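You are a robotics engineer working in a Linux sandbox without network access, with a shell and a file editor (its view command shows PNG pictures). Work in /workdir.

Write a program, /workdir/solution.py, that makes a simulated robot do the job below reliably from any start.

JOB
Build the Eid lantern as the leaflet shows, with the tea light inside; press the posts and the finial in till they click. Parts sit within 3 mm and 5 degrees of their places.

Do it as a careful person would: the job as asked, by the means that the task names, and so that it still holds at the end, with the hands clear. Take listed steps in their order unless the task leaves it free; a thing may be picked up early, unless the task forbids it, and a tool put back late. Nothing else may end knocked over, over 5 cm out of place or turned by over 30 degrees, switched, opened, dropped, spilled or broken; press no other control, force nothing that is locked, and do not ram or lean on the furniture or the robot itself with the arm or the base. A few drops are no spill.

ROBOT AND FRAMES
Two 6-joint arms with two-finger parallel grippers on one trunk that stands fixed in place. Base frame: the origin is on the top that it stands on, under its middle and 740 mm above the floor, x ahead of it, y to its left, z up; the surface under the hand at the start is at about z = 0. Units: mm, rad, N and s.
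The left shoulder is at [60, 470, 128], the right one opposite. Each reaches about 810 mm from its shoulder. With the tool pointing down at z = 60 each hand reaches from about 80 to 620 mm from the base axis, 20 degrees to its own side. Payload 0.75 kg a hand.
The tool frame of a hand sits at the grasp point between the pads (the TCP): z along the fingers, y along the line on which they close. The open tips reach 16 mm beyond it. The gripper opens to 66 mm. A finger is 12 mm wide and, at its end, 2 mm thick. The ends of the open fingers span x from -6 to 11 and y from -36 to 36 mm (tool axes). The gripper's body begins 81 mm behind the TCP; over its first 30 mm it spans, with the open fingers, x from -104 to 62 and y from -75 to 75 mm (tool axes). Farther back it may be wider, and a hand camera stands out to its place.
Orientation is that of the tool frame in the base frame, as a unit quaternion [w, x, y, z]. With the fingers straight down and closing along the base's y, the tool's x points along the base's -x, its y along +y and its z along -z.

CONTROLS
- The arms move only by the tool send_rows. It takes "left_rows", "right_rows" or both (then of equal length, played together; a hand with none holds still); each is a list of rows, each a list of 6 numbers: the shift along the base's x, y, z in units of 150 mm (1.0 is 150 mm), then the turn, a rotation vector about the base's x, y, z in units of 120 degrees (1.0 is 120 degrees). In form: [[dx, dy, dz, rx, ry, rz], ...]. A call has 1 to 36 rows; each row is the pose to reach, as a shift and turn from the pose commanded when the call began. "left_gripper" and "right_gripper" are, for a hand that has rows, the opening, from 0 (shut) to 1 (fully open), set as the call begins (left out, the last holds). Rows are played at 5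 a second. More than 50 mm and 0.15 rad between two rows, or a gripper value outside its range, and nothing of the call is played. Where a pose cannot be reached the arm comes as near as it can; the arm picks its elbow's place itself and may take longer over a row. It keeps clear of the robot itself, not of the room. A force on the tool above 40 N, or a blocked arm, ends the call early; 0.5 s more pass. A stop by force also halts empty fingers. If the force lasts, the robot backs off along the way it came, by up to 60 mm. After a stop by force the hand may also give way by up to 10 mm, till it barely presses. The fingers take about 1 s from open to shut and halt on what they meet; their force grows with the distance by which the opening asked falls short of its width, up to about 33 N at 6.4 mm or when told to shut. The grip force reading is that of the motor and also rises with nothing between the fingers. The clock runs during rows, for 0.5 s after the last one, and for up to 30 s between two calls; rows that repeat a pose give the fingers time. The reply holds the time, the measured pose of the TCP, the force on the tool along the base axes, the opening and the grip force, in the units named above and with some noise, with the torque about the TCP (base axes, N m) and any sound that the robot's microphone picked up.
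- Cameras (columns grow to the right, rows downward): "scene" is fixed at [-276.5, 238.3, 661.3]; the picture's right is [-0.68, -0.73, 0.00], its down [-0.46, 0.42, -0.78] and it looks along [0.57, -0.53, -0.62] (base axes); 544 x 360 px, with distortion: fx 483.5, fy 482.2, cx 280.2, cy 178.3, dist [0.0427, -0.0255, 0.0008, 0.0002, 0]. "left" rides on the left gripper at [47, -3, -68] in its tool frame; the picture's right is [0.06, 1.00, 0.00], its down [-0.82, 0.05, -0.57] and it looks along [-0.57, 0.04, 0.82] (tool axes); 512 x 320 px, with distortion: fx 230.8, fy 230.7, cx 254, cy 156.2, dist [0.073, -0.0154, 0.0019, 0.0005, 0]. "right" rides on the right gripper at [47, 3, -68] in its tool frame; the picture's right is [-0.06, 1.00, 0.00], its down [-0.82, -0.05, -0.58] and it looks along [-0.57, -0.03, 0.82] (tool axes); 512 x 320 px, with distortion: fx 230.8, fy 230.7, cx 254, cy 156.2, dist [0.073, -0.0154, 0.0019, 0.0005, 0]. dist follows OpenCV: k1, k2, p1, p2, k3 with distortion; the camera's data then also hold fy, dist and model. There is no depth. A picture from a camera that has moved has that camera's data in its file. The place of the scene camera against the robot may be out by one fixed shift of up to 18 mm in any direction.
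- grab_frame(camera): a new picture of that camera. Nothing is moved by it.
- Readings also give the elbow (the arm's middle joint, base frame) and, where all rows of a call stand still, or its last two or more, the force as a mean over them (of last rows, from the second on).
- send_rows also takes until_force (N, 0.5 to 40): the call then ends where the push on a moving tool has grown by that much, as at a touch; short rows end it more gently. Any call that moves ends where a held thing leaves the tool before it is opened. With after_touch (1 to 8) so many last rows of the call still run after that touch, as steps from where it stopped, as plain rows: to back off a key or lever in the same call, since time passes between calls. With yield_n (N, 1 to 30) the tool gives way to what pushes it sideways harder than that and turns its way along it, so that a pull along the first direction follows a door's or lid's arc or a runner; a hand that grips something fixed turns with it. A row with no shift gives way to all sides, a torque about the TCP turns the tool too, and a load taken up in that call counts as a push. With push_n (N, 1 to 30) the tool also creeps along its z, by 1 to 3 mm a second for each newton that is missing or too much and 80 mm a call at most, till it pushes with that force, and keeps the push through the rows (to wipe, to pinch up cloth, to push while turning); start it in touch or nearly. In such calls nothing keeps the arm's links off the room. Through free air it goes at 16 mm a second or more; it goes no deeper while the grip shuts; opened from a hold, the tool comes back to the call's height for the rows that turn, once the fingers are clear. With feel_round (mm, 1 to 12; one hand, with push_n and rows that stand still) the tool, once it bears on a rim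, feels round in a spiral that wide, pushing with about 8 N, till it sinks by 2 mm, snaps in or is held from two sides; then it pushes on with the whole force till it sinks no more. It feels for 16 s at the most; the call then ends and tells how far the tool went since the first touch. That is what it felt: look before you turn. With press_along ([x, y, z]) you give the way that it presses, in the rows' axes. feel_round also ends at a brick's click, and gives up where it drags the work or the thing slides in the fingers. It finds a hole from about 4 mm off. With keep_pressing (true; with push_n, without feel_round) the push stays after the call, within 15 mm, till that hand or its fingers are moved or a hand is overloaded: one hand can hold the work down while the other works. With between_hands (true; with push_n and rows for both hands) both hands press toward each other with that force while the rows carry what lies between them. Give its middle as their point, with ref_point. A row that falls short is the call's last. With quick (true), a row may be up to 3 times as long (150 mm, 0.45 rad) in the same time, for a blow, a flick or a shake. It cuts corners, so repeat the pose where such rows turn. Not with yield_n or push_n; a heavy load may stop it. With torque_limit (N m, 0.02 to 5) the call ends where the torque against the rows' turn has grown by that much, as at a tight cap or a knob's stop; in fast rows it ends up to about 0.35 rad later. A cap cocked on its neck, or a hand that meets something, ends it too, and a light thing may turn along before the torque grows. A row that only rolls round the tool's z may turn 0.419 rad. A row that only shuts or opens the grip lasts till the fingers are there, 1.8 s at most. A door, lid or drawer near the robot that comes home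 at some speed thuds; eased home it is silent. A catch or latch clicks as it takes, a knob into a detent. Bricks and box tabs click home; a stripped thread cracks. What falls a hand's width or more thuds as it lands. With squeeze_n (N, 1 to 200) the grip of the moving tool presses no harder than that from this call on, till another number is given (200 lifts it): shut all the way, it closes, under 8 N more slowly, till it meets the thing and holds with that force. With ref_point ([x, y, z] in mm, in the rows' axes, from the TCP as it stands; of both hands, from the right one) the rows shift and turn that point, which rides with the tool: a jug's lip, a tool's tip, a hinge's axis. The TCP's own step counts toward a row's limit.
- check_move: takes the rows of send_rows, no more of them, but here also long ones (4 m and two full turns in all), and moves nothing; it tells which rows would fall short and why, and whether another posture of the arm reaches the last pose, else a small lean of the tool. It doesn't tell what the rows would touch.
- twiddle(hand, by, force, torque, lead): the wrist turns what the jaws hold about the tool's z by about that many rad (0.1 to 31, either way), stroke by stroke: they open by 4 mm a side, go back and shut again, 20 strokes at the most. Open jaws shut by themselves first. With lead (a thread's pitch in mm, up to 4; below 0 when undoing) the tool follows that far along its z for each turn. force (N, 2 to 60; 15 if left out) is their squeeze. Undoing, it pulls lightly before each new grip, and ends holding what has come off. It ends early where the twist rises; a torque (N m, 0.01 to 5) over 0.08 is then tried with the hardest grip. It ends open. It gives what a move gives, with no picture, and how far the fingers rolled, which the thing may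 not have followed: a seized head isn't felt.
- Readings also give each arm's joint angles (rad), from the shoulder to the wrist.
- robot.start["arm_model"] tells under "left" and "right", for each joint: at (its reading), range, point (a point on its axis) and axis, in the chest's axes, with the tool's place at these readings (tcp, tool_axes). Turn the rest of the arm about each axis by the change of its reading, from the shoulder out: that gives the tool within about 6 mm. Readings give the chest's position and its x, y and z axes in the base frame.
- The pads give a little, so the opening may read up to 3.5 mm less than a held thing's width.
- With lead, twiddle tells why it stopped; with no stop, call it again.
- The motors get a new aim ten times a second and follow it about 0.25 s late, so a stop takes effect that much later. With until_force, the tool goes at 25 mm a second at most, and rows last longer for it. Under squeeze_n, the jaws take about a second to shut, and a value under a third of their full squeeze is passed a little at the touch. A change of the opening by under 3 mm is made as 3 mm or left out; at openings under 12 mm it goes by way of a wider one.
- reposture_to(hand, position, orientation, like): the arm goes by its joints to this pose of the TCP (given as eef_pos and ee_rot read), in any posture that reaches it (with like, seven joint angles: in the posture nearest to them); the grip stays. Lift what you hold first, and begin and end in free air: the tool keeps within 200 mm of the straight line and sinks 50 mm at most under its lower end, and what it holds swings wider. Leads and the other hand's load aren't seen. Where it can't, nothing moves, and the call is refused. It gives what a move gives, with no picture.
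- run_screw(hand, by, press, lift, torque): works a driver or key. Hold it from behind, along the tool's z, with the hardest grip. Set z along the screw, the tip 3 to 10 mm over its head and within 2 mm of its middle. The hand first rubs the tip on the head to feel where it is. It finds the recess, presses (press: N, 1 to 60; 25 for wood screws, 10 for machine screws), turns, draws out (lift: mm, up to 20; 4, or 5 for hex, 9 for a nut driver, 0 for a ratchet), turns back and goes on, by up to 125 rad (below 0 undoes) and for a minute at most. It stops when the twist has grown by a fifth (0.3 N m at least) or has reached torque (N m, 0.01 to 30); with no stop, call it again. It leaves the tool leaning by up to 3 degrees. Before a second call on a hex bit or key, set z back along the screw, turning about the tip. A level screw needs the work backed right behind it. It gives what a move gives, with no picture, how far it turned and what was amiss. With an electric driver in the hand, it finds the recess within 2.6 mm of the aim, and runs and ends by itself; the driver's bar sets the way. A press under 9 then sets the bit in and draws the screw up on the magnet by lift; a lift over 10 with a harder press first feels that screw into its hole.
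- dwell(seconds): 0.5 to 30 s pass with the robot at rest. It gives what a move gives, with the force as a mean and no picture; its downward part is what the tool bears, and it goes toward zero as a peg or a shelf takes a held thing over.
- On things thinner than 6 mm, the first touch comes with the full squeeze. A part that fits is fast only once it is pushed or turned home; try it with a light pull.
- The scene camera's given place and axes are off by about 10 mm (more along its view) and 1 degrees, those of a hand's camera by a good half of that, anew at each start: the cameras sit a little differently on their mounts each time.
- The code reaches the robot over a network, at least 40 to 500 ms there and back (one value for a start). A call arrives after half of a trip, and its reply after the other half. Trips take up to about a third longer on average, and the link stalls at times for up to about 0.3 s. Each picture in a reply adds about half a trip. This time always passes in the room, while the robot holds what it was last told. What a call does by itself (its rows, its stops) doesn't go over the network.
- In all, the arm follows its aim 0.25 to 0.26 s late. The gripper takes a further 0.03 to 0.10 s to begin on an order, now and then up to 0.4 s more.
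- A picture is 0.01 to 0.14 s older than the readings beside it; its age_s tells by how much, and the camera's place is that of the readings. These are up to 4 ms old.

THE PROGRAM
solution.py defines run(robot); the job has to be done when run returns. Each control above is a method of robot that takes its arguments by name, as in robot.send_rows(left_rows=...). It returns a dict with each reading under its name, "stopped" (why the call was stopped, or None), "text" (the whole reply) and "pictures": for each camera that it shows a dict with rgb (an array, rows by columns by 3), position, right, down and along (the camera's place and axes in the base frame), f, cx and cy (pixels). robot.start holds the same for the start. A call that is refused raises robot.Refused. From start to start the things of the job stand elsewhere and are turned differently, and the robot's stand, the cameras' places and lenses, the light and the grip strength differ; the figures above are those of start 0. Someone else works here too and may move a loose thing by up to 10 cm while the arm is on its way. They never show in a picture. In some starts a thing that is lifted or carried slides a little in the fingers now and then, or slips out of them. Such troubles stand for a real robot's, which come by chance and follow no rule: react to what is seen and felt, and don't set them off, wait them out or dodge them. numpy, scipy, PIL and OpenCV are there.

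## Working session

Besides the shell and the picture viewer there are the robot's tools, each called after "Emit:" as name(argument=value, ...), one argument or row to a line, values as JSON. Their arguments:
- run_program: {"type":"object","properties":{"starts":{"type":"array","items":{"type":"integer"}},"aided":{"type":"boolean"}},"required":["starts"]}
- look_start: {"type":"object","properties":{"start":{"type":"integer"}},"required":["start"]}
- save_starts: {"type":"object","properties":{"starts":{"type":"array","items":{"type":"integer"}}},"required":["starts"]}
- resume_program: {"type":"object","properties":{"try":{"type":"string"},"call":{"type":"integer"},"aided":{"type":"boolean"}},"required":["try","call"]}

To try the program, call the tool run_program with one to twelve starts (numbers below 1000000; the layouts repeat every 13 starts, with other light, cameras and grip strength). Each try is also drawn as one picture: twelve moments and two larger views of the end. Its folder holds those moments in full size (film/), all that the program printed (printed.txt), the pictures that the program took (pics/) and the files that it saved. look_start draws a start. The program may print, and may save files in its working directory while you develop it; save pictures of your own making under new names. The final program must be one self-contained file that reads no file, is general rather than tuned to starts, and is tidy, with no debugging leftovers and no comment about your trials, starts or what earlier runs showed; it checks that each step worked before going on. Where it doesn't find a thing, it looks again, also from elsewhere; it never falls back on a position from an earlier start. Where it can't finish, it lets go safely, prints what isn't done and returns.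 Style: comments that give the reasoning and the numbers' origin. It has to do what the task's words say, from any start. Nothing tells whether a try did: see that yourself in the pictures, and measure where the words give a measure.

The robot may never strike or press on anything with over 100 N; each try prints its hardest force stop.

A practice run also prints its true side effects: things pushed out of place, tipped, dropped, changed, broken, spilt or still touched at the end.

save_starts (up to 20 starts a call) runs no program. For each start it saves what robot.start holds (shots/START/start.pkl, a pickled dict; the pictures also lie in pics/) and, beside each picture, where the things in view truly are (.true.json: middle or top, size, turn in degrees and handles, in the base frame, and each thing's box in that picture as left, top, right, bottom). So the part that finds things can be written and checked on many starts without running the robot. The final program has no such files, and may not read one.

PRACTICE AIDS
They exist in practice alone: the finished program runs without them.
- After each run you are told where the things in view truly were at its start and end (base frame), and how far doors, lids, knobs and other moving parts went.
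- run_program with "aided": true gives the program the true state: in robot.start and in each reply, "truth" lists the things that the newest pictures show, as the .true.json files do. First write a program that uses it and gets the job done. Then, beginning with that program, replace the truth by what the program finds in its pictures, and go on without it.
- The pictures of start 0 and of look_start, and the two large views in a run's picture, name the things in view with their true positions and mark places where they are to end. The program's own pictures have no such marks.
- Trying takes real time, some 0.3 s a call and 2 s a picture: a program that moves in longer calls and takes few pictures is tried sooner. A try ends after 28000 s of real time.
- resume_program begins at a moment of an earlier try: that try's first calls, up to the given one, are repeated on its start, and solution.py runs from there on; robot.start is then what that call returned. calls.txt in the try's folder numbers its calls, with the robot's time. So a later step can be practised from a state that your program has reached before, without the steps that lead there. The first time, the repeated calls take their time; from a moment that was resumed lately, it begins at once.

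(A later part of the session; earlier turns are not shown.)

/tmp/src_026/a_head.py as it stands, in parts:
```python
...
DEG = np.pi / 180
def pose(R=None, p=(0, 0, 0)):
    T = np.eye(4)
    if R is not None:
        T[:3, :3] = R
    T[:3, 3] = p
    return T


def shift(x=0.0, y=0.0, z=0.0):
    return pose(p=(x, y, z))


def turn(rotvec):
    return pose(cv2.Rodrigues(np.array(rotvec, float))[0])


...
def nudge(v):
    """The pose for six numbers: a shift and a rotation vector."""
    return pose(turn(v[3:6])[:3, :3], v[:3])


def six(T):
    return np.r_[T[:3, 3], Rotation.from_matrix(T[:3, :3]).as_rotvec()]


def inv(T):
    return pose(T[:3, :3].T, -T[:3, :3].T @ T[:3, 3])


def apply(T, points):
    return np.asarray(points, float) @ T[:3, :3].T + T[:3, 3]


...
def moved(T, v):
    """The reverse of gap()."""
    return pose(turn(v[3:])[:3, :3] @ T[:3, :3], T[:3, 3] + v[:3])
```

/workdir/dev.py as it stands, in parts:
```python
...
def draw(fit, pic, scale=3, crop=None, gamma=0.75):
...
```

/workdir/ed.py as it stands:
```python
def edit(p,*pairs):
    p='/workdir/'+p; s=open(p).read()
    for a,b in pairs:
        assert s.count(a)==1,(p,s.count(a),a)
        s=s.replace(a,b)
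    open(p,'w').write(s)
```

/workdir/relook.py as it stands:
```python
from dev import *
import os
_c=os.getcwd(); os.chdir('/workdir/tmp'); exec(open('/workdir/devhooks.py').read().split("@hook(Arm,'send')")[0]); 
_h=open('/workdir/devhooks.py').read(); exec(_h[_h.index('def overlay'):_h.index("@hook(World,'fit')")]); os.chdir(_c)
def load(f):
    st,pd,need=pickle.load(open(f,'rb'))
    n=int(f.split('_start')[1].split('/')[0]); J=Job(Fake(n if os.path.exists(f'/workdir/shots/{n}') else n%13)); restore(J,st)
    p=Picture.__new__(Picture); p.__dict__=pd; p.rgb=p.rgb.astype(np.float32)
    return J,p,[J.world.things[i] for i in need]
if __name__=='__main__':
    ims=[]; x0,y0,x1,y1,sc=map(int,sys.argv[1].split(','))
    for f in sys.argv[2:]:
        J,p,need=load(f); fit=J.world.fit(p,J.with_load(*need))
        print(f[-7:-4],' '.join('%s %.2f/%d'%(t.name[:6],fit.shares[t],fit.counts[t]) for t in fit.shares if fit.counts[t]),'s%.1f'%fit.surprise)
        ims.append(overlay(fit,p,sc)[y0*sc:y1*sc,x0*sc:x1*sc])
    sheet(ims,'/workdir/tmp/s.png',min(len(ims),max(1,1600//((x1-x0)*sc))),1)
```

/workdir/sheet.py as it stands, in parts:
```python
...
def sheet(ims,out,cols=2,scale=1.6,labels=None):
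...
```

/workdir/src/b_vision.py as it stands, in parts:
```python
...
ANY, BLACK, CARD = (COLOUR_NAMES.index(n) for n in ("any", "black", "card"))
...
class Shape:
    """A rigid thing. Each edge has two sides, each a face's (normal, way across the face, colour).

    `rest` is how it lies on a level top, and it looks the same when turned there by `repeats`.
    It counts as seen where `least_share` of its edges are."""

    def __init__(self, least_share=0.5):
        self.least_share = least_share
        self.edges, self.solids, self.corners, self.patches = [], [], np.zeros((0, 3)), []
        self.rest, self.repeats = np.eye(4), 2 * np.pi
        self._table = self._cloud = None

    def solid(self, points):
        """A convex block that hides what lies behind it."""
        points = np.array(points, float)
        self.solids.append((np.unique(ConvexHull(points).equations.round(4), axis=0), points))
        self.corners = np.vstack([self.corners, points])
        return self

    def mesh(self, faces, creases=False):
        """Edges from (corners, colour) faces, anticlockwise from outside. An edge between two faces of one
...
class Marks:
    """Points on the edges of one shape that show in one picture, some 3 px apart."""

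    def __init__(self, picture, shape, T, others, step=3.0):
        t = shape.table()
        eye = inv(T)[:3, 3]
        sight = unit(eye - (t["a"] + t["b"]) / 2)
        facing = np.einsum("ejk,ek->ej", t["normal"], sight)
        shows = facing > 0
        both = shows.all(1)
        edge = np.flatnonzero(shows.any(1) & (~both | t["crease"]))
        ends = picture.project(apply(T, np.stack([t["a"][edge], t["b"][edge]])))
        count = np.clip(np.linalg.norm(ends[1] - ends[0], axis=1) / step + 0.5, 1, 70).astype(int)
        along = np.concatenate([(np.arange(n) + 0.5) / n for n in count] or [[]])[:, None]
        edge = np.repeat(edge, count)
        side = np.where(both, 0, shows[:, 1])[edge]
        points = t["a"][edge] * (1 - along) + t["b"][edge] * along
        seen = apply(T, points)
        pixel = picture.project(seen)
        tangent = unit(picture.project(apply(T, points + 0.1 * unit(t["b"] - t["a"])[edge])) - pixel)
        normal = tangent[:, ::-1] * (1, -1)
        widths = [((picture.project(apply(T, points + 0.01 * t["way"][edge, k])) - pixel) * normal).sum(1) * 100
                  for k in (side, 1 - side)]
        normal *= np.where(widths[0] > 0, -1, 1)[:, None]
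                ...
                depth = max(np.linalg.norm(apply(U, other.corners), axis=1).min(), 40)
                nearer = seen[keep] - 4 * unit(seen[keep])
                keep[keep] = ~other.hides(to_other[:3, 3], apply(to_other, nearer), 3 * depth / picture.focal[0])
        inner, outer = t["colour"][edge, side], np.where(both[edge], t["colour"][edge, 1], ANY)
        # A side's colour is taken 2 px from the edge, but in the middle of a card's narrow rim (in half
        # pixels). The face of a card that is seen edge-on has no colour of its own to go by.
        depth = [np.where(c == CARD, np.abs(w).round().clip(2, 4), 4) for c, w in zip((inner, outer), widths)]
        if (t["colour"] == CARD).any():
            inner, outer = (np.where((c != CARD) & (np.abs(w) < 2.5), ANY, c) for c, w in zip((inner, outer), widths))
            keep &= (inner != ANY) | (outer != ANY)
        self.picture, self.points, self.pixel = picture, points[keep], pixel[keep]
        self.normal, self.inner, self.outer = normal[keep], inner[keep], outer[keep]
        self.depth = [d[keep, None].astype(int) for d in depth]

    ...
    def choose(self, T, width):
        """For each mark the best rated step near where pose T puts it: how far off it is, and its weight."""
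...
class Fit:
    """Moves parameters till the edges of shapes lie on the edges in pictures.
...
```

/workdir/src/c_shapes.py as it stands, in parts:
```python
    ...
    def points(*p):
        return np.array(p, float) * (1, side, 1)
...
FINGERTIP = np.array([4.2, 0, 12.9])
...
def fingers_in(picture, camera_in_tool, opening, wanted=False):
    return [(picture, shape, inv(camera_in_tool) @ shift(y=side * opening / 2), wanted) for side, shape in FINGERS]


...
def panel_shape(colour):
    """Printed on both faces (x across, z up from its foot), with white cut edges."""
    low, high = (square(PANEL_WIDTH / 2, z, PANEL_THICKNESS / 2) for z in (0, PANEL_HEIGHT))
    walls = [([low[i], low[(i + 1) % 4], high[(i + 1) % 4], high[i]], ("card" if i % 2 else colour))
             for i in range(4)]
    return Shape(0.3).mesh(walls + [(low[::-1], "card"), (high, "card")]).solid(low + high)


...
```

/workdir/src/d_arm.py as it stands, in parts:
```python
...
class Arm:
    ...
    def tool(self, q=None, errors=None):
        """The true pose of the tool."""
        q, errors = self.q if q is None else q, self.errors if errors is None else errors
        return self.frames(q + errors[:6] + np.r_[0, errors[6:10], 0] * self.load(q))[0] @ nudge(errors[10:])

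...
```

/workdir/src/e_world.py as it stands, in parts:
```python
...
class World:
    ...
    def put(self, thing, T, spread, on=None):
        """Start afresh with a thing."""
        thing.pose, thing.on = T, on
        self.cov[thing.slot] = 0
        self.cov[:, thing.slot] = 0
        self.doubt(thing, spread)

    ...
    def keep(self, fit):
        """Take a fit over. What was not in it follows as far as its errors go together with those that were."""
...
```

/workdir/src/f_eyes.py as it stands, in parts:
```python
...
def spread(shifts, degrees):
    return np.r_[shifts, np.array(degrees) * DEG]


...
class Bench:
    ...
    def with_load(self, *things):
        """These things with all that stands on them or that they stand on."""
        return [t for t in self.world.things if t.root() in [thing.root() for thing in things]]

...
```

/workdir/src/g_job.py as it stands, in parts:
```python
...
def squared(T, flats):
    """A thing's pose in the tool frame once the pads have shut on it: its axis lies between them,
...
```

View /workdir/tmp/s.png

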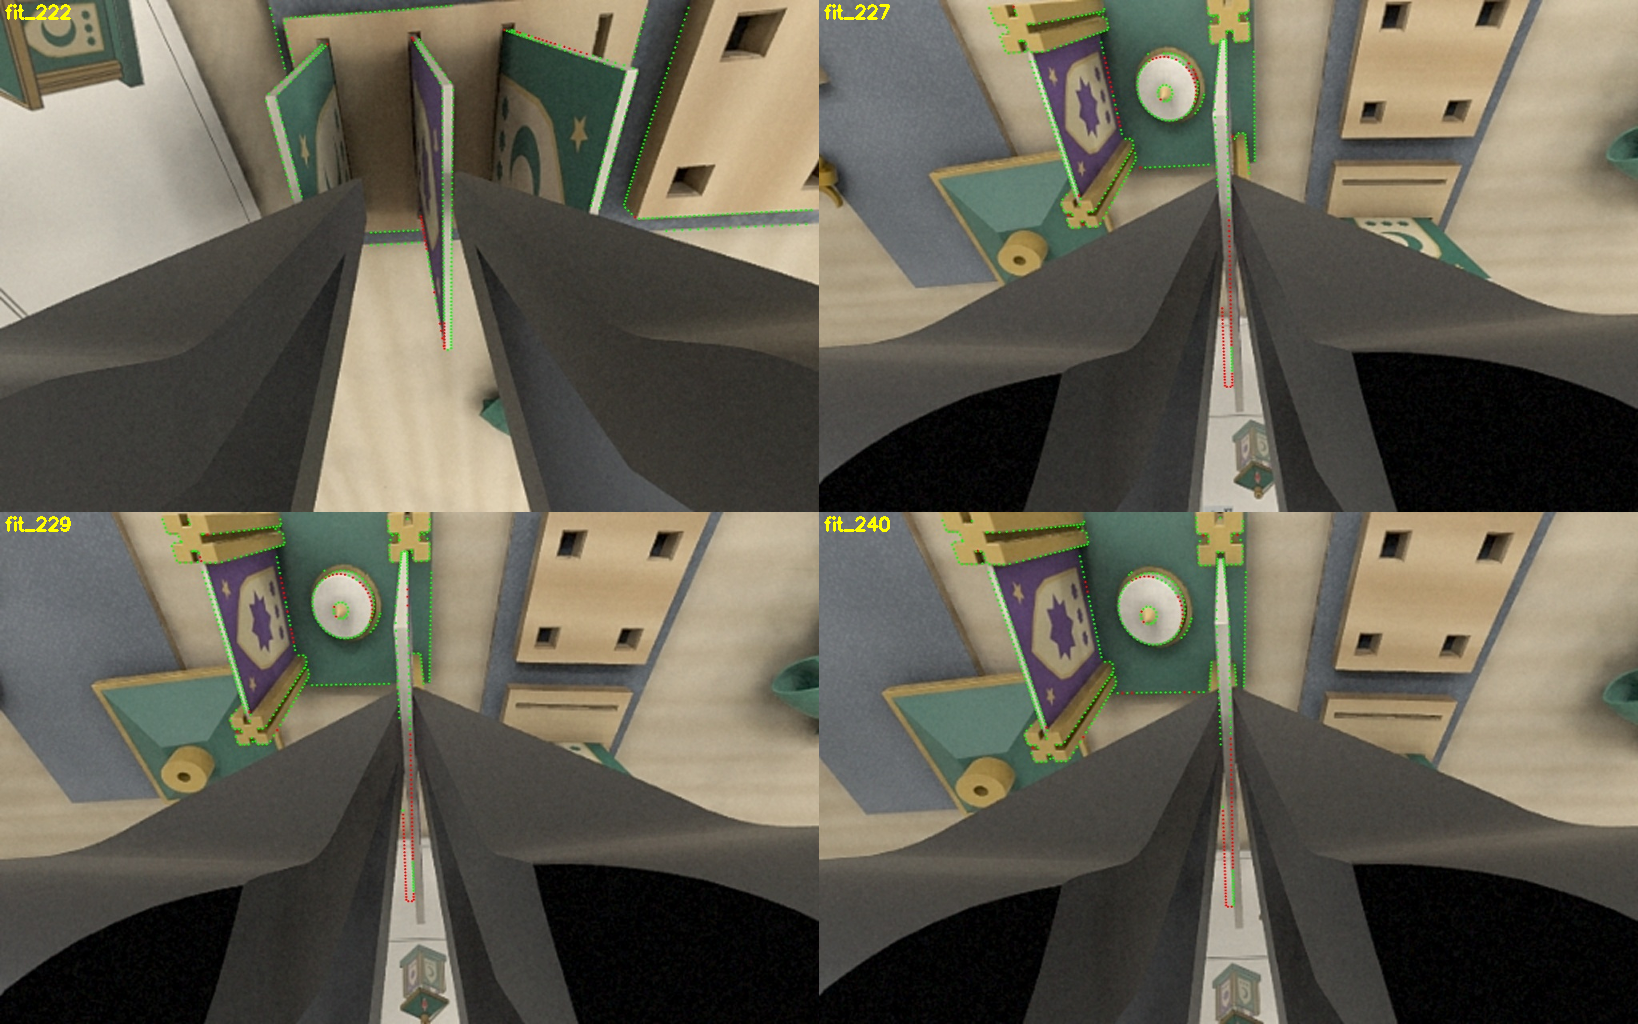

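```bash
cd /workdir; cat > t10.py <<'E'
from relook import *
import re
out=[]
for d in sorted(glob.glob('runs/02[569]_start*')):
    last=None
    for f in sorted(glob.glob(d+'/look_*.pkl')):
        st,pd,need=pickle.load(open(f,'rb'))
        h=st['held']
        if h is not None and 'panel' in st['things'][h][0]:
            first=last!=h
            out.append((f,h,first))
        last=h
pickle.dump(out,open('tmp/panel_looks.pkl','wb')); print(len(out))
for k,(f,h,first) in enumerate(out):
    if k+1==len(out) or out[k+1][2]:
        J,p,need=load(f); T=J.held.pose
        n=T[:3,1]*np.sign(T[1,1]); 
        ytip=(T[:3,3]-FINGERTIP)@n
        print(f[5:-4].replace('_start','/').replace('/look_',':'),'y %.2f rx %.2f rz %.2f'%(ytip,np.degrees(n[2]),np.degrees(-n[0])),end=' | ' if (k+1<len(out) and out[k+1][0].split('/')[1]==f.split('/')[1]) else '\n')
E
python3 t10.py
```

```text
183
025/1:182 y -0.09 rx 0.16 rz 0.20 | 025/1:213 y -0.07 rx 0.17 rz 0.25 | 025/1:243 y -0.04 rx 0.18 rz 0.23 | 025/1:274 y -0.06 rx 0.18 rz 0.24
025/2:158 y -0.10 rx 0.16 rz 0.21 | 025/2:191 y -0.07 rx 0.22 rz 0.18 | 025/2:236 y -0.05 rx 0.32 rz 0.05 | 025/2:267 y -0.04 rx 0.52 rz 0.13
025/3:182 y -0.07 rx 0.26 rz 0.01 | 025/3:213 y -0.06 rx 0.22 rz 0.36 | 025/3:246 y -0.07 rx 0.19 rz 0.24 | 025/3:282 y -0.07 rx 0.19 rz 0.11
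025/4:171 y -0.00 rx 0.21 rz 0.26 | 025/4:208 y -0.19 rx 0.77 rz 0.11 | 025/4:239 y 0.03 rx 0.20 rz 0.27 | 025/4:271 y 0.03 rx 0.19 rz 0.23
026/10:159 y -0.15 rx 0.25 rz 0.03 | 026/10:191 y -0.16 rx 0.25 rz -0.02 | 026/10:224 y -0.07 rx 0.15 rz 0.16 | 026/10:260 y -0.11 rx 0.10 rz 0.18
026/12:172 y -0.04 rx 0.23 rz 0.20 | 026/12:204 y -0.03 rx 0.23 rz 0.18 | 026/12:235 y -0.03 rx 0.26 rz 0.39 | 026/12:267 y -0.05 rx 0.23 rz 0.38
026/5:158 y -0.09 rx 0.22 rz 0.19 | 026/5:190 y -0.11 rx 0.19 rz 0.16 | 026/5:222 y 0.03 rx 0.16 rz 0.09 | 026/5:258 y -0.02 rx 0.11 rz 0.21
026/6:182 y -0.11 rx 0.27 rz 0.20 | 026/6:215 y -0.04 rx 0.32 rz 0.15 | 026/6:247 y -0.06 rx 0.19 rz 0.25 | 026/6:279 y -0.03 rx 0.17 rz 0.19
026/9:153 y 0.01 rx 0.14 rz -0.03 | 026/9:183 y 0.04 rx 0.14 rz 0.03 | 026/9:218 y -0.01 rx 0.21 rz 0.11 | 026/9:251 y -0.04 rx 0.18 rz 0.06
029/11:179 y -0.03 rx 0.09 rz 0.16 | 029/11:210 y -0.02 rx 0.18 rz 0.33 | 029/11:325 y -0.34 rx 1.07 rz -0.02
029/15:175 y -0.06 rx 0.21 rz 0.23 | 029/15:206 y -0.09 rx 0.25 rz 0.21 | 029/15:236 y -0.12 rx 0.39 rz 0.19 | 029/15:267 y -0.86 rx 2.44 rz 4.63
029/16:177 y 0.03 rx 0.22 rz 0.21 | 029/16:209 y 0.01 rx 0.27 rz 0.19 | 029/16:243 y -0.03 rx 0.28 rz 0.22 | 029/16:275 y -0.08 rx 0.25 rz 0.26
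029/17:205 y -0.72 rx 0.53 rz 3.04 | 029/17:240 y -0.82 rx 0.20 rz 2.26
029/7:176 y -0.10 rx 0.20 rz 0.16 | 029/7:211 y -0.10 rx 0.18 rz 0.14 | 029/7:243 y -0.26 rx 0.58 rz 0.17 | 029/7:276 y -0.05 rx 0.17 rz 0.24
```

```bash
cd /workdir; cp -r src /tmp/src_029; python3 - <<'E'
from ed import edit
edit('src/b_vision.py',
("""        count = np.clip(np.linalg.norm(ends[1] - ends[0], axis=1) / step + 0.5, 1, 70).astype(int)
        along = np.concatenate([(np.arange(n) + 0.5) / n for n in count] or [[]])[:, None]
""","""        count = np.clip(np.linalg.norm(ends[1] - ends[0], axis=1) / shape.step + 0.5, 1, 70).astype(int)
        # Only a card's corners tell where it is within its own plane, so each of them counts six times.
        corner = (t["colour"][edge] == CARD).all(1)
        along = [[0.5] * 6 if c else (np.arange(n) + 0.5) / n for n, c in zip(count, corner)]
        edge, along = np.repeat(edge, [len(a) for a in along]), np.concatenate(along or [[]])[:, None]
"""),
("""        edge = np.repeat(edge, count)
""",""),
("""    \"\"\"Points on the edges of one shape that show in one picture, some 3 px apart.\"\"\"

    def __init__(self, picture, shape, T, others, step=3.0):""","""    \"\"\"Points on the edges of one shape that show in one picture.\"\"\"

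    def __init__(self, picture, shape, T, others):"""),
("""    It counts as seen where `least_share` of its edges are.\"\"\"

    def __init__(self, least_share=0.5):
        self.least_share = least_share
""","""    Its edges are looked at every `step` px, and it counts as seen where `least_share` of them are.\"\"\"

    def __init__(self, least_share=0.5, step=3.0):
        self.least_share, self.step = least_share, step
"""))
edit('src/c_shapes.py',("""Shape(0.3).mesh(walls + [(low[::-1], "card"), (high, "card")]).solid(low + high)""","""Shape(0.3, 7.0).mesh(walls + [(low[::-1], "card"), (high, "card")], True).solid(low + high)"""))
E
cat > t11.py <<'E'
from relook import *
L=pickle.load(open('tmp/panel_looks.pkl','rb'))
def inplane(T):
    # foot near corner x, z and pitch in the tool frame
    s=np.sign(T[0,0]); c=apply(T,(37.5*s,0,0)); return np.array([c[0],c[2],np.degrees(np.arctan2(-T[0,2],-T[2,2]))])
SL=spread([2,0.1,2.5],[0.2,4,0.2])
prior=None
for k,(f,h,first) in enumerate(L):
    if len(sys.argv)>1 and not any(a in f for a in sys.argv[1:]): continue
    J,p,need=load(f); part=J.held; W=J.world
    if first: prior=squared(part.pose,True); print()
    res=[]
    W.keep(W.fit(p,[t for t in J.with_load(J.base)]))
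    for drop in (0,6,-6):
        W.put(part,shift(z=drop)@prior,SL,J.arm)
        fit=W.fit(p,[part]); T=moved(part.pose,fit.x[-6:])
        m=fit.marks[0]; w=m.choose(fit.items[0][2],1.5)[1]; cs=np.abs(m.points[:,1])<0.01
        res.append('%s %.2f c%s'%(inplane(T)-inplane(prior),fit.shares[part],''.join('%d'%(x>0.15) for x in w[cs][::6])))
    print(f[5:-4].replace('_start','/').replace('/look_',':'),' | '.join(res))
E
python3 t11.py 029_start11 029_start17 025_start1/ 025_start3
```

```text
025/1:170 [-0.69 -0.5  -0.07] 0.60 c111 | [-0.75 -0.24 -1.69] 0.57 c111 | [-0.15 -6.42 -0.6 ] 0.57 c111
025/1:172 [-0.7  -0.48 -0.07] 0.61 c111 | [-0.7  -0.43 -0.07] 0.61 c111 | [-0.12 -6.78 -0.63] 0.52 c110
025/1:182 [-0.54 -0.6   0.  ] 0.59 c11 | [-1.05 -0.18 -0.24] 0.57 c11 | [ 0.14 -1.15  0.32] 0.59 c11

025/1:204 [-0.3   0.04 -0.14] 0.67 c111 | [-0.32  0.11 -0.13] 0.65 c111 | [ 0.22 -8.4  -1.96] 0.40 c111
025/1:206 [-0.51  0.2  -0.23] 0.67 c111 | [-0.54  0.27 -0.23] 0.64 c111 | [  0.16 -11.28  -2.68] 0.30 c111
025/1:213 [ 0.14 -0.26  0.07] 0.67 c11 | [-0.58  0.78 -0.12] 0.56 c10 | [-3.65 -3.74 -3.18] 0.58 c11

025/1:233 [ 0.31 -0.02  0.1 ] 0.73 c111 | [0.29 0.04 0.09] 0.73 c111 | [ 0.5  -2.46 -0.12] 0.71 c111
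025/1:235 [0.24 0.02 0.06] 0.71 c111 | [0.24 0.06 0.06] 0.71 c111 | [ 0.83 -7.33 -0.56] 0.63 c111
025/1:243 [ 0.6  -0.24  0.23] 0.68 c11 | [0.22 0.07 0.05] 0.68 c11 | [ 0.44 -1.94 -0.09] 0.60 c10

025/1:264 [ 0.21  0.06 -0.12] 0.83 c111 | [ 0.2   0.13 -0.1 ] 0.83 c111 | [ 0.22 -0.   -0.13] 0.83 c111
025/1:266 [ 0.2   0.03 -0.13] 0.82 c111 | [ 0.2   0.08 -0.12] 0.82 c111 | [ 0.36 -3.83 -1.18] 0.75 c111
025/1:274 [ 0.68 -0.44  0.05] 0.78 c11 | [-0.35  0.57 -0.33] 0.81 c11 | [-3.43 -2.23 -3.17] 0.73 c11

025/3:172 [ 1.93 -1.13  0.69] 0.57 c111 | [ 1.91 -1.04  0.7 ] 0.57 c111 | [ 1.98 -1.23  0.71] 0.57 c111
025/3:174 [ 0.93 -0.43  0.22] 0.60 c111 | [ 0.91 -0.35  0.22] 0.60 c111 | [ 0.96 -0.5   0.23] 0.60 c111
025/3:182 [ 1.92 -1.23  0.67] 0.60 c11 | [ 0.93 -0.42  0.22] 0.57 c11 | [ 2.78 -1.93  1.06] 0.59 c11

025/3:203 [1.08 0.11 0.03] 0.64 c111 | [1.06 0.2  0.03] 0.64 c111 | [ 1.16 -0.28  1.77] 0.55 c101
025/3:205 [1.1  0.09 0.14] 0.63 c111 | [1.06 0.19 0.14] 0.63 c111 | [1.12 0.   0.13] 0.63 c111
025/3:213 [ 1.58 -0.28  0.36] 0.58 c11 | [ 0.74  0.41 -0.02] 0.58 c11 | [ 2.41 -0.96  0.72] 0.59 c11

025/3:235 [ 0.99 -0.07  0.16] 0.79 c111 | [ 0.97 -0.01  0.16] 0.79 c111 | [ 1.01 -0.15  0.16] 0.79 c111
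025/3:237 [ 1.01 -0.18  0.17] 0.80 c111 | [ 1.01 -0.13  0.18] 0.80 c111 | [ 1.32 -2.83 -0.12] 0.78 c111
025/3:246 [ 1.51 -0.59  0.39] 0.76 c11 | [0.73 0.04 0.04] 0.77 c11 | [ 2.21 -1.16  0.7 ] 0.75 c11

025/3:271 [ 0.59 -2.09 -0.59] 0.75 c111 | [0.42 0.12 0.03] 0.74 c111 | [ 1.15 -9.21 -1.21] 0.57 c111
025/3:273 [ 0.43 -0.18 -0.06] 0.77 c111 | [ 0.41 -0.1  -0.05] 0.77 c111 | [ 1.03 -7.78 -0.39] 0.71 c111
025/3:282 [ 1.34 -0.91  0.3 ] 0.76 c11 | [-0.01  0.4  -0.17] 0.79 c11 | [ 3.7  -4.    2.31] 0.73 c11

029/11:169 [ 0.09 -0.02 -0.02] 0.67 c111 | [ 0.11  0.02 -0.  ] 0.67 c111 | [ 0.14 -0.1  -0.01] 0.67 c111
029/11:171 [0.2  0.   0.05] 0.66 c111 | [0.19 0.06 0.06] 0.66 c111 | [ 0.22 -0.06  0.05] 0.66 c111
029/11:179 [ 0.48 -0.26  0.16] 0.60 c11 | [-0.03  0.16 -0.07] 0.60 c11 | [ 0.86 -0.58  0.33] 0.60 c11

029/11:200 [-0.78  0.2  -0.1 ] 0.63 c111 | [-1.11  2.92 -1.98] 0.52 c110 | [-0.4  -3.33 -0.46] 0.54 c110
029/11:202 [-0.66 -1.41 -0.32] 0.56 c110 | [-1.3   4.35 -2.44] 0.49 c110 | [-0.63 -1.69 -0.35] 0.52 c110
029/11:210 [-1.89  1.22 -2.33] 0.55 c11 | [-1.64  4.06 -1.8 ] 0.49 c10 | [ 0.85 -4.66  1.41] 0.32 c00

029/11:235 [ 0.57 -0.48  0.27] 0.79 c111 | [ 0.55 -0.43  0.26] 0.81 c111 | [ 1.42 -8.67 -0.63] 0.72 c111
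029/11:237 [ 0.54 -0.53  0.24] 0.80 c111 | [ 0.53 -0.48  0.24] 0.80 c111 | [ 0.57 -0.6   0.24] 0.80 c111
029/11:245 [ 0.5  -0.34  0.24] 0.81 c111 | [ 0.47 -0.26  0.24] 0.81 c111 | [ 0.53 -0.41  0.25] 0.81 c111
029/11:249 [ 0.65 -0.61  0.28] 0.81 c111 | [ 0.65 -0.56  0.29] 0.81 c111 | [ 1.54 -8.96 -0.61] 0.69 c111
029/11:251 [ 0.63 -0.55  0.28] 0.77 c111 | [ 0.61 -0.49  0.28] 0.77 c111 | [ 0.65 -0.61  0.28] 0.77 c111
029/11:258 [ 0.64 -0.48  0.3 ] 0.78 c111 | [4.52 1.   2.86] 0.71 c011 | [ 0.66 -0.54  0.31] 0.79 c111
029/11:262 [ 0.69 -0.45  0.32] 0.77 c111 | [ 0.68 -0.39  0.33] 0.77 c111 | [ 0.91 -2.44  0.11] 0.69 c110
029/11:264 [ 0.71 -0.49  0.33] 0.76 c111 | [ 0.7  -0.44  0.34] 0.76 c111 | [ 0.72 -0.54  0.33] 0.77 c111
029/11:271 [ 0.53 -0.31  0.27] 0.79 c111 | [ 0.5  -0.23  0.27] 0.80 c111 | [ 0.55 -0.37  0.27] 0.78 c111
029/11:275 [ 0.85 -0.63  0.39] 0.80 c111 | [ 0.85 -0.57  0.39] 0.81 c111 | [ 1.01 -1.99  0.25] 0.73 c110
029/11:277 [ 0.78 -0.54  0.4 ] 0.81 c111 | [ 0.76 -0.49  0.4 ] 0.81 c111 | [ 0.79 -0.58  0.39] 0.80 c111
029/11:285 [ 0.81 -0.46  0.44] 0.78 c111 | [ 0.8  -0.38  0.44] 0.78 c111 | [ 0.84 -0.53  0.44] 0.79 c111
029/11:289 [ 0.8  -0.38  0.45] 0.79 c111 | [ 0.77 -0.3   0.44] 0.80 c111 | [ 0.99 -2.4   0.22] 0.70 c110
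029/11:291 [ 0.94 -0.5   0.5 ] 0.78 c111 | [ 0.92 -0.43  0.5 ] 0.79 c111 | [ 0.96 -0.56  0.5 ] 0.79 c111
029/11:299 [ 0.99 -0.46  0.56] 0.79 c111 | [ 0.97 -0.39  0.56] 0.79 c111 | [ 1.02 -0.55  0.56] 0.81 c111
029/11:303 [ 1.19 -0.64  0.66] 0.78 c111 | [ 1.17 -0.57  0.66] 0.78 c111 | [  2.37 -12.37  -0.65] 0.41 c111
029/11:305 [ 1.22 -0.67  0.68] 0.81 c111 | [ 1.21 -0.61  0.68] 0.81 c111 | [ 1.25 -0.74  0.68] 0.81 c111
029/11:312 [ 1.13 -0.62  0.66] 0.80 c111 | [ 1.1  -0.53  0.66] 0.80 c111 | [ 1.16 -0.68  0.66] 0.80 c111
029/11:316 [ 1.18 -0.58  0.69] 0.81 c111 | [ 1.15 -0.5   0.68] 0.80 c111 | [ 1.38 -2.64  0.45] 0.71 c110
029/11:318 [ 1.23 -0.6   0.74] 0.79 c111 | [ 1.21 -0.55  0.74] 0.79 c111 | [ 1.25 -0.66  0.74] 0.79 c111
029/11:325 [ 1.19 -0.55  0.74] 0.80 c111 | [ 1.19 -0.5   0.75] 0.80 c111 | [ 1.21 -0.63  0.74] 0.81 c111

029/17:176 [ 3.72 -1.24  1.99] 0.60 c111 | [ 3.71 -1.22  1.99] 0.61 c111 | [ 4.39 -9.15  0.92] 0.86 c111
029/17:178 [ 3.88 -1.93  1.95] 0.60 c111 | [ 3.87 -1.91  1.95] 0.60 c111 | [ 4.17 -5.23  1.52] 0.62 c111
029/17:189 [ 1.49 -1.03  0.35] 0.84 c111 | [ 1.47 -1.01  0.35] 0.81 c111 | [ 1.5  -1.06  0.35] 0.84 c111
029/17:193 [0.76 0.99 0.17] 0.61 c111 | [0.74 1.03 0.17] 0.61 c111 | [ 1.74 -8.55 -0.91] 0.83 c111
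029/17:195 [ 1.23 -3.53 -0.33] 0.60 c111 | [0.76 1.01 0.18] 0.63 c111 | [ 1.34 -4.37  1.51] 0.59 c111
029/17:205 [2.14 0.01 0.82] 0.57 c11 | [ 0.34  1.34 -0.  ] 0.58 c11 | [-3.3  -5.01 -3.24] 0.87 c11

029/17:227 [ 0.37 -5.08  1.24] 0.52 c110 | [-0.69  5.92 -2.06] 0.34 c110 | [ 0.8  -9.6   0.79] 0.60 c111
029/17:229 [ 0.48 -6.43  1.11] 0.52 c110 | [-0.43  2.53 -1.91] 0.49 c110 | [ 0.72 -9.07  0.84] 0.60 c111
029/17:240 [ 5.43 -4.07  4.12] 0.43 c10 | [6.79 0.65 5.67] 0.27 c10 | [-1.44 -8.57 -0.64] 0.89 c111
```

```bash
cd /workdir; cat > t12.py <<'E'
from relook import *
SL=spread([2,0.1,2.5],[0.2,4,0.2])
ims=[]
for f in sys.argv[1:]:
    J,p,need=load('runs/'+f); part=J.held; W=J.world; prior=squared(part.pose,True)
    print(six(inv(J.arm.nominal_mount)@J.arm.mount)*[1,1,1,57.3,57.3,57.3])
    sc=4; x0,y0,x1,y1=215,0,295,280
    im=(255*np.clip(p.rgb/255,0,1)**0.75).astype(np.uint8)[:,:,::-1]
    ims.append(cv2.resize(im,None,fx=sc,fy=sc,interpolation=cv2.INTER_CUBIC)[y0*sc:y1*sc,x0*sc:x1*sc])
    for drop in (0,-9):
        W.put(part,shift(z=drop)@prior,SL,J.arm)
        fit=W.fit(p,[part]); ims.append(draw(fit,p,sc)[y0*sc:y1*sc,x0*sc:x1*sc])
    fit=Fit(lambda x: fingers_in(p,J.arm.mount@nudge(x),p.opening,True),np.eye(6)*1e-9)
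    ims.append(draw(fit,p,sc)[y0*sc:y1*sc,x0*sc:x1*sc])
sheet(ims,'/workdir/tmp/s.png',4,1)
E
python3 t12.py 029_start17/look_176.pkl; for d in runs/02[569]_start*; do python3 - $d <<'E'
import sys,pickle,glob,numpy as np
from scipy.spatial.transform import Rotation as R
st=pickle.load(open(sys.argv[1]+'/cp_survey.pkl','rb')); a=st['arm']; T=np.linalg.inv(a['nominal_mount'])@a['mount']
print(sys.argv[1],T[:3,3].round(1),np.degrees(R.from_matrix(T[:3,:3]).as_rotvec()).round(2),a['mount'][:3,3].round(1))
E
done
```

```text
[-0.34  0.66 10.51  0.2  -0.23  0.09]
runs/025_start1 [2.3 3.1 7.9] [ 0.06 -0.46 -0.5 ] [ 40.1   4.7 -63.8]
runs/025_start2 [ 4.4  1.1 -2.7] [-0.07 -0.13  0.5 ] [ 47.6   7.  -71.4]
runs/025_start3 [ 2.   1.3 -3. ] [ 0.41  0.38 -0.25] [ 47.8   5.1 -71.7]
runs/025_start4 [ 1.7 -5.4 15.6] [-0.56 -0.27 -0.18] [ 42.    4.2 -52.8]
runs/026_start10 [  0.3   1.7 -18.4] [ 0.08 -0.24  0.1 ] [ 54.9   3.5 -82.5]
runs/026_start11 [ 2.9  4.4 -1.6] [-0.27 -0.17  0.55] [ 43.9   5.5 -72.3]
runs/026_start12 [-2.5 -0.8 -6.6] [ 0.44 -0.24 -0.1 ] [ 52.    0.5 -73.5]
runs/026_start5 [ 1.   5.6 -1.3] [-0.18  0.43  0.2 ] [ 42.9   3.8 -72.8]
runs/026_start6 [-0.   1.1 -8.5] [-0.46  0.35 -0.81] [ 50.9   3.1 -76.1]
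runs/026_start7 [3.  3.8 3. ] [-0.1  -0.55  0.44] [ 42.    5.8 -68.2]
runs/026_start8 [-1.1 -7.1  6.8] [ 0.37 -0.17  0.2 ] [ 48.7   1.7 -58.9]
runs/026_start9 [-5.1  3.1  8.6] [ 0.11 -0.5   0.18] [ 40.3  -2.5 -63. ]
runs/029_start11 [ 2.8  4.4 -1.6] [-0.28 -0.13  0.56] [ 43.9   5.5 -72.3]
runs/029_start15 [ 3.  -2.5  2.1] [0.58 0.15 0.12] [ 47.9   6.  -65.3]
runs/029_start16 [-6.3  2.6 -2. ] [-0.47 -0.   -0.1 ] [ 46.2  -3.4 -71.7]
runs/029_start17 [-0.1  0.6 10.5] [ 0.2 -0.2  0.1] [ 40.8   2.1 -60.3]
runs/029_start7 [3.  3.8 3.1] [-0.05 -0.57  0.46] [ 42.    5.8 -68.2]
runs/029_start8 [-1.1 -6.9  7. ] [ 0.35 -0.17  0.22] [ 48.7   1.7 -58.9]
```

View /workdir/tmp/s.png

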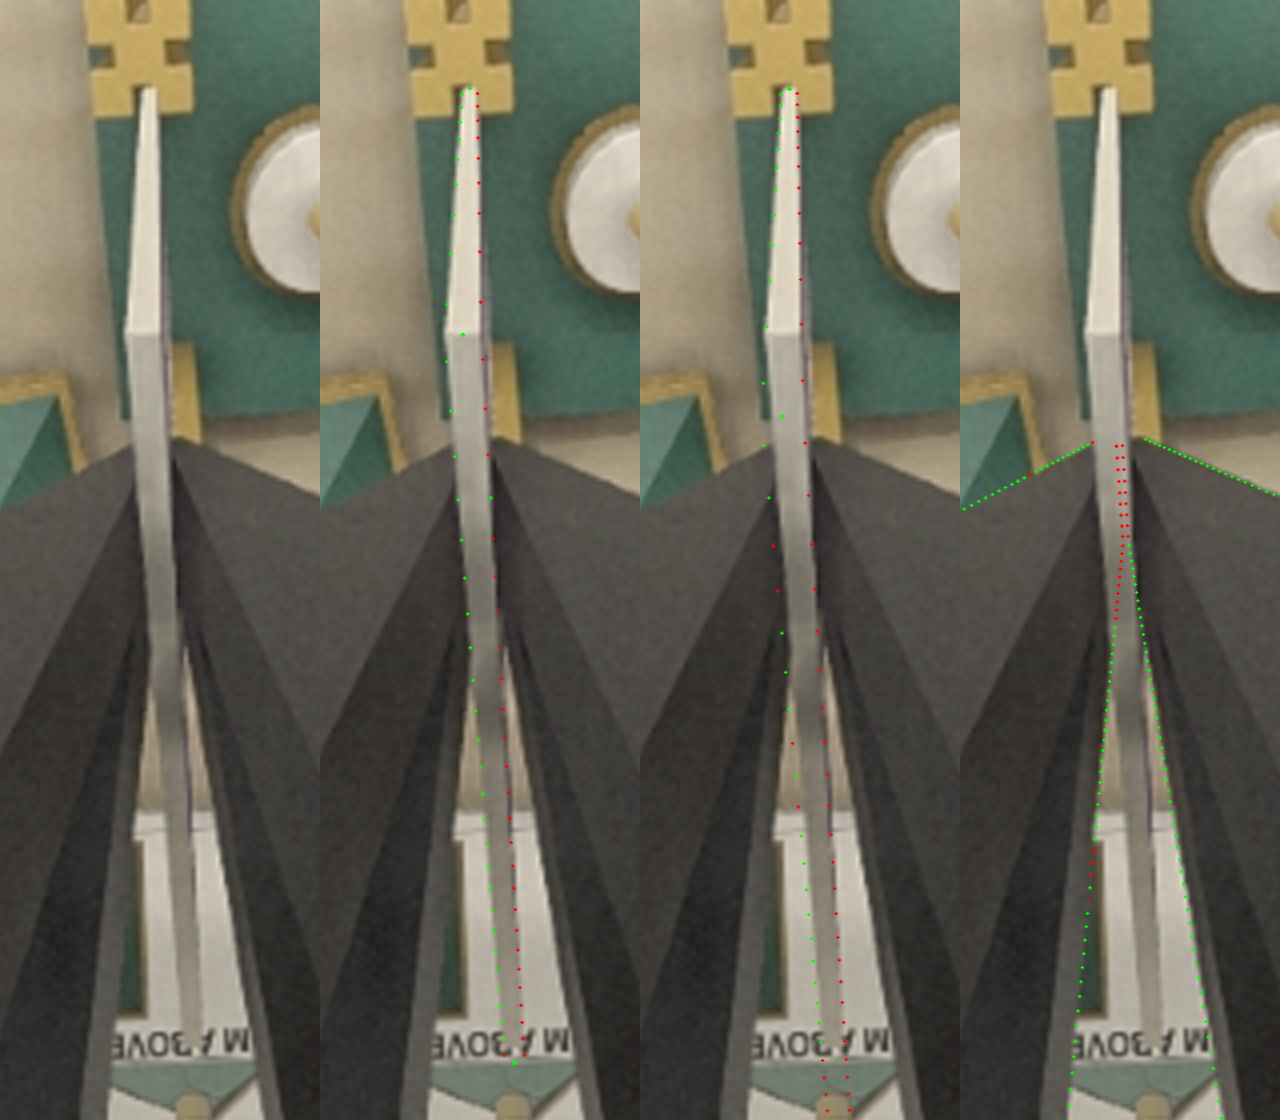

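```bash
cd /workdir; python3 - <<'E'
from ed import edit
edit('src/b_vision.py',("(np.abs(w) < 2.5), ANY","(np.abs(w) < 9), ANY"))
E
cat > t12.py <<'E'
from relook import *
SL=spread([1,0.1,3],[0.2,4,0.2])
ims=[]
for f in sys.argv[1:]:
    J,p,need=load('runs/'+f); part=J.held; W=J.world; prior=squared(part.pose,True)
    sc=4; x0,y0,x1,y1=215,0,285,280
    im=(255*np.clip(p.rgb/255,0,1)**0.75).astype(np.uint8)[:,:,::-1]
    ims.append(cv2.resize(im,None,fx=sc,fy=sc,interpolation=cv2.INTER_CUBIC)[y0*sc:y1*sc,x0*sc:x1*sc])
    for drop in (0,6):
        W.put(part,shift(z=drop)@prior,SL,J.arm)
        fit=W.fit(p,[part]); ims.append(draw(fit,p,sc)[y0*sc:y1*sc,x0*sc:x1*sc]); print(fit.shares[part],fit.x[-6:])
sheet(ims,'/workdir/tmp/s.png',6,1)
E
python3 t12.py 029_start11/look_202.pkl 029_start11/look_210.pkl
```

```text
0.6219512195121951 [-0.04 -0.06 -1.37  0.   -0.    0.  ]
0.5324675324675324 [-0.74  0.11 -2.14 -0.   -0.04  0.  ]
0.5945945945945946 [-1.27 -0.14  0.23  0.   -0.04  0.  ]
0.581081081081081 [-1.97 -0.15 -5.46  0.   -0.04  0.  ]
```

View /workdir/tmp/s.png

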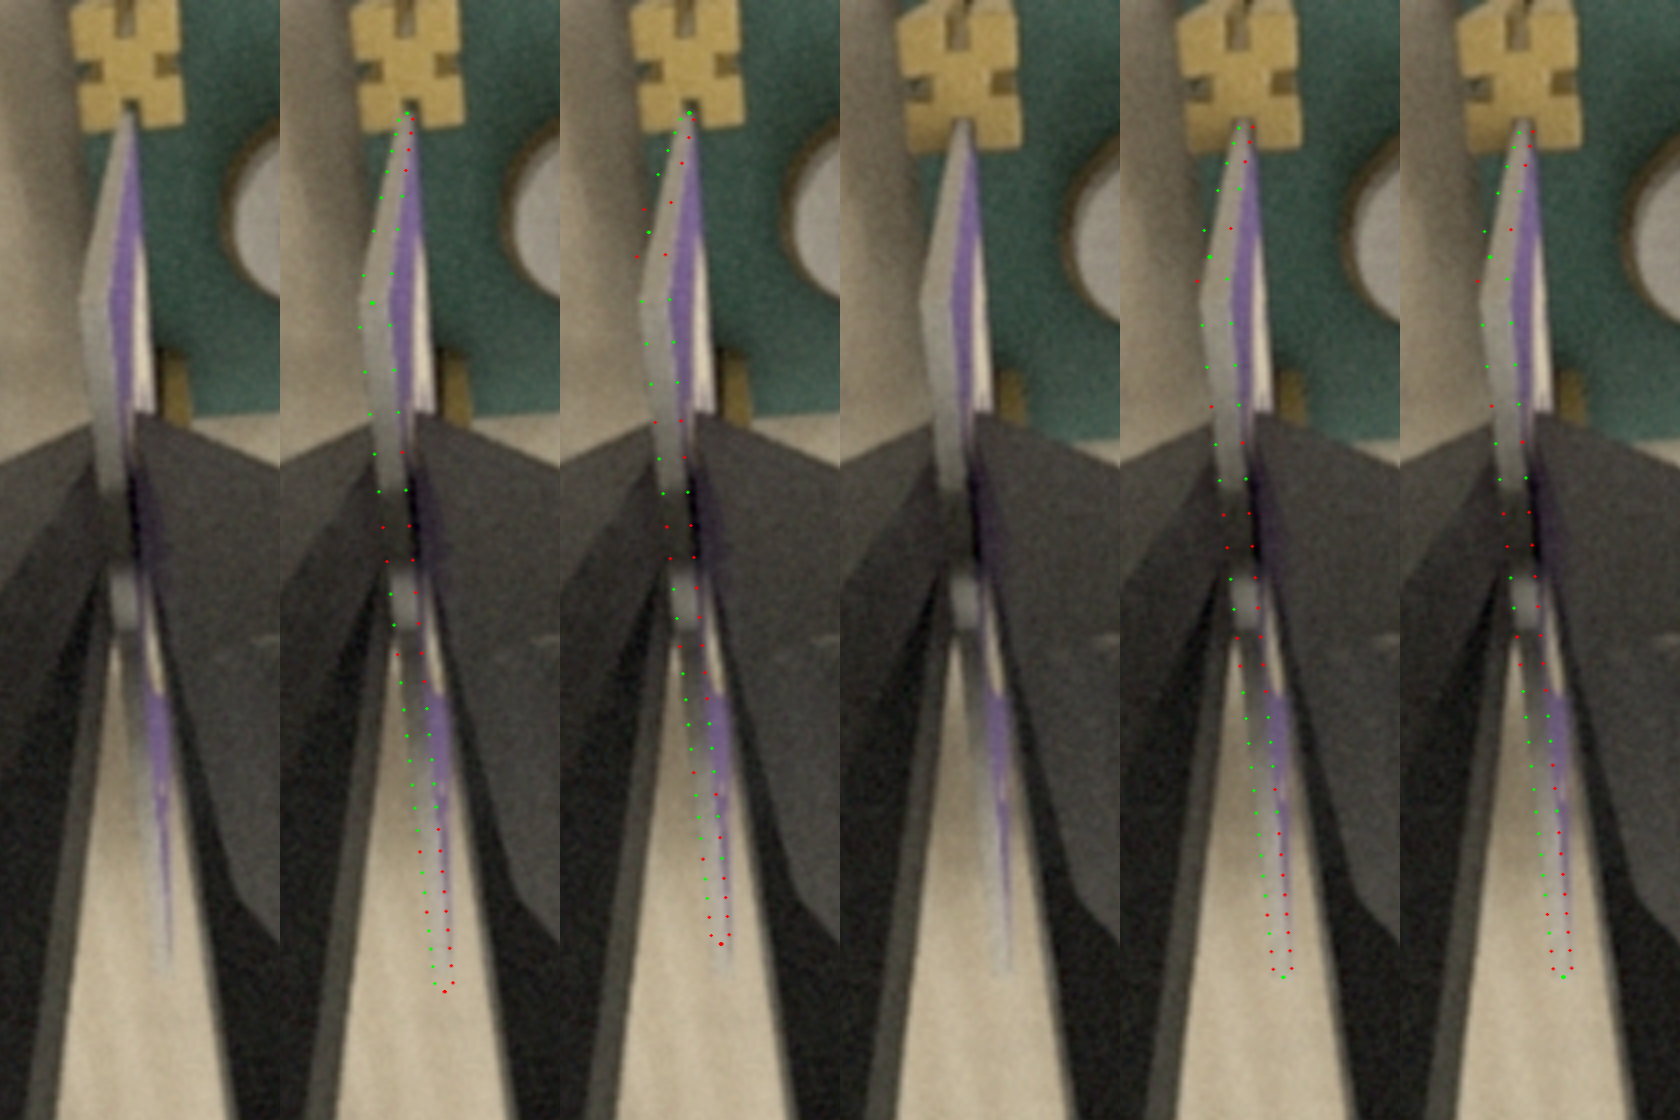

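```bash
cd /workdir; cat > t13.py <<'E'
from relook import *
import time
half=int(sys.argv[1]); out=[]
rng=np.random.default_rng(half)
skip=lambda f,name: ('029_start8' in f and 'tea' in name) or ('029_start17' in f and 'panel' in name) or ('029_start15' in f and 'green' in name)
files=[f for d in sorted(glob.glob('runs/02[569]_start*'))[half::2] for f in sorted(glob.glob(d+'/look_*.pkl'))]
t0=time.time(); prev=None; cnt=0
for f in files:
    st,pd,need=pickle.load(open(f,'rb')); h=st['held']
    cnt=cnt+1 if h==prev else 0; prev=h
    if h is None or cnt>1 or skip(f,st['things'][h][0]): continue
    J,p,need=load(f); part=J.held; W=J.world; flatp='panel' in part.name or 'post' in part.name
    if 'panel' in part.name: part.pose=squared(part.pose,True)
    W.put(part,part.pose,spread([1,0.15,1],[0.3,1.5,0.3]) if flatp else J.IN_GRIP,J.arm)
    for _ in range(2):
        fit=W.fit(p,[part]); part.pose=moved(part.pose,fit.x[-6:])
    ref=part.pose.copy(); down=-J.arm.tool()[2,:3]
    SL=spread([1.5,0.15,2.5],[0.3,4,0.3]) if flatp else spread([1.5,0.3,2.5],[1,4,2])
    rec=dict(f=f,name=part.name,ref=ref,down=down,fits={})
    for d in (0,-3,-8):
        prior=shift(*d*down)@shift(*FINGERTIP)@turn(Y*(0 if d==0 else rng.normal()*2*DEG))@shift(*-FINGERTIP)@ref
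        R=[]
        for drop,S in ((0,J.CREEP*1.5),(1,SL),(5,SL),(9,SL),(13,SL)):
            W.put(part,shift(*drop*down)@prior,S,J.arm); fit=W.fit(p,[part]); m=fit.marks[0]
            R.append(dict(T=moved(part.pose,fit.x[-6:]),share=fit.shares[part],count=fit.counts[part],w=[m.choose(fit.items[0][2],k)[1].sum()/max(1,fit.counts[part]) for k in (0.7,1.5)],sur=fit.surprise))
        rec['fits'][d]=R
    out.append(rec)
pickle.dump(out,open(f'tmp/slide{half}.pkl','wb')); print(len(out),time.time()-t0)
E
export OMP_NUM_THREADS=1 OPENBLAS_NUM_THREADS=1; (timeout 570 python3 t13.py 0 & timeout 570 python3 t13.py 1; wait)
```

```text
145 286.7598695755005
175 324.67329597473145
```

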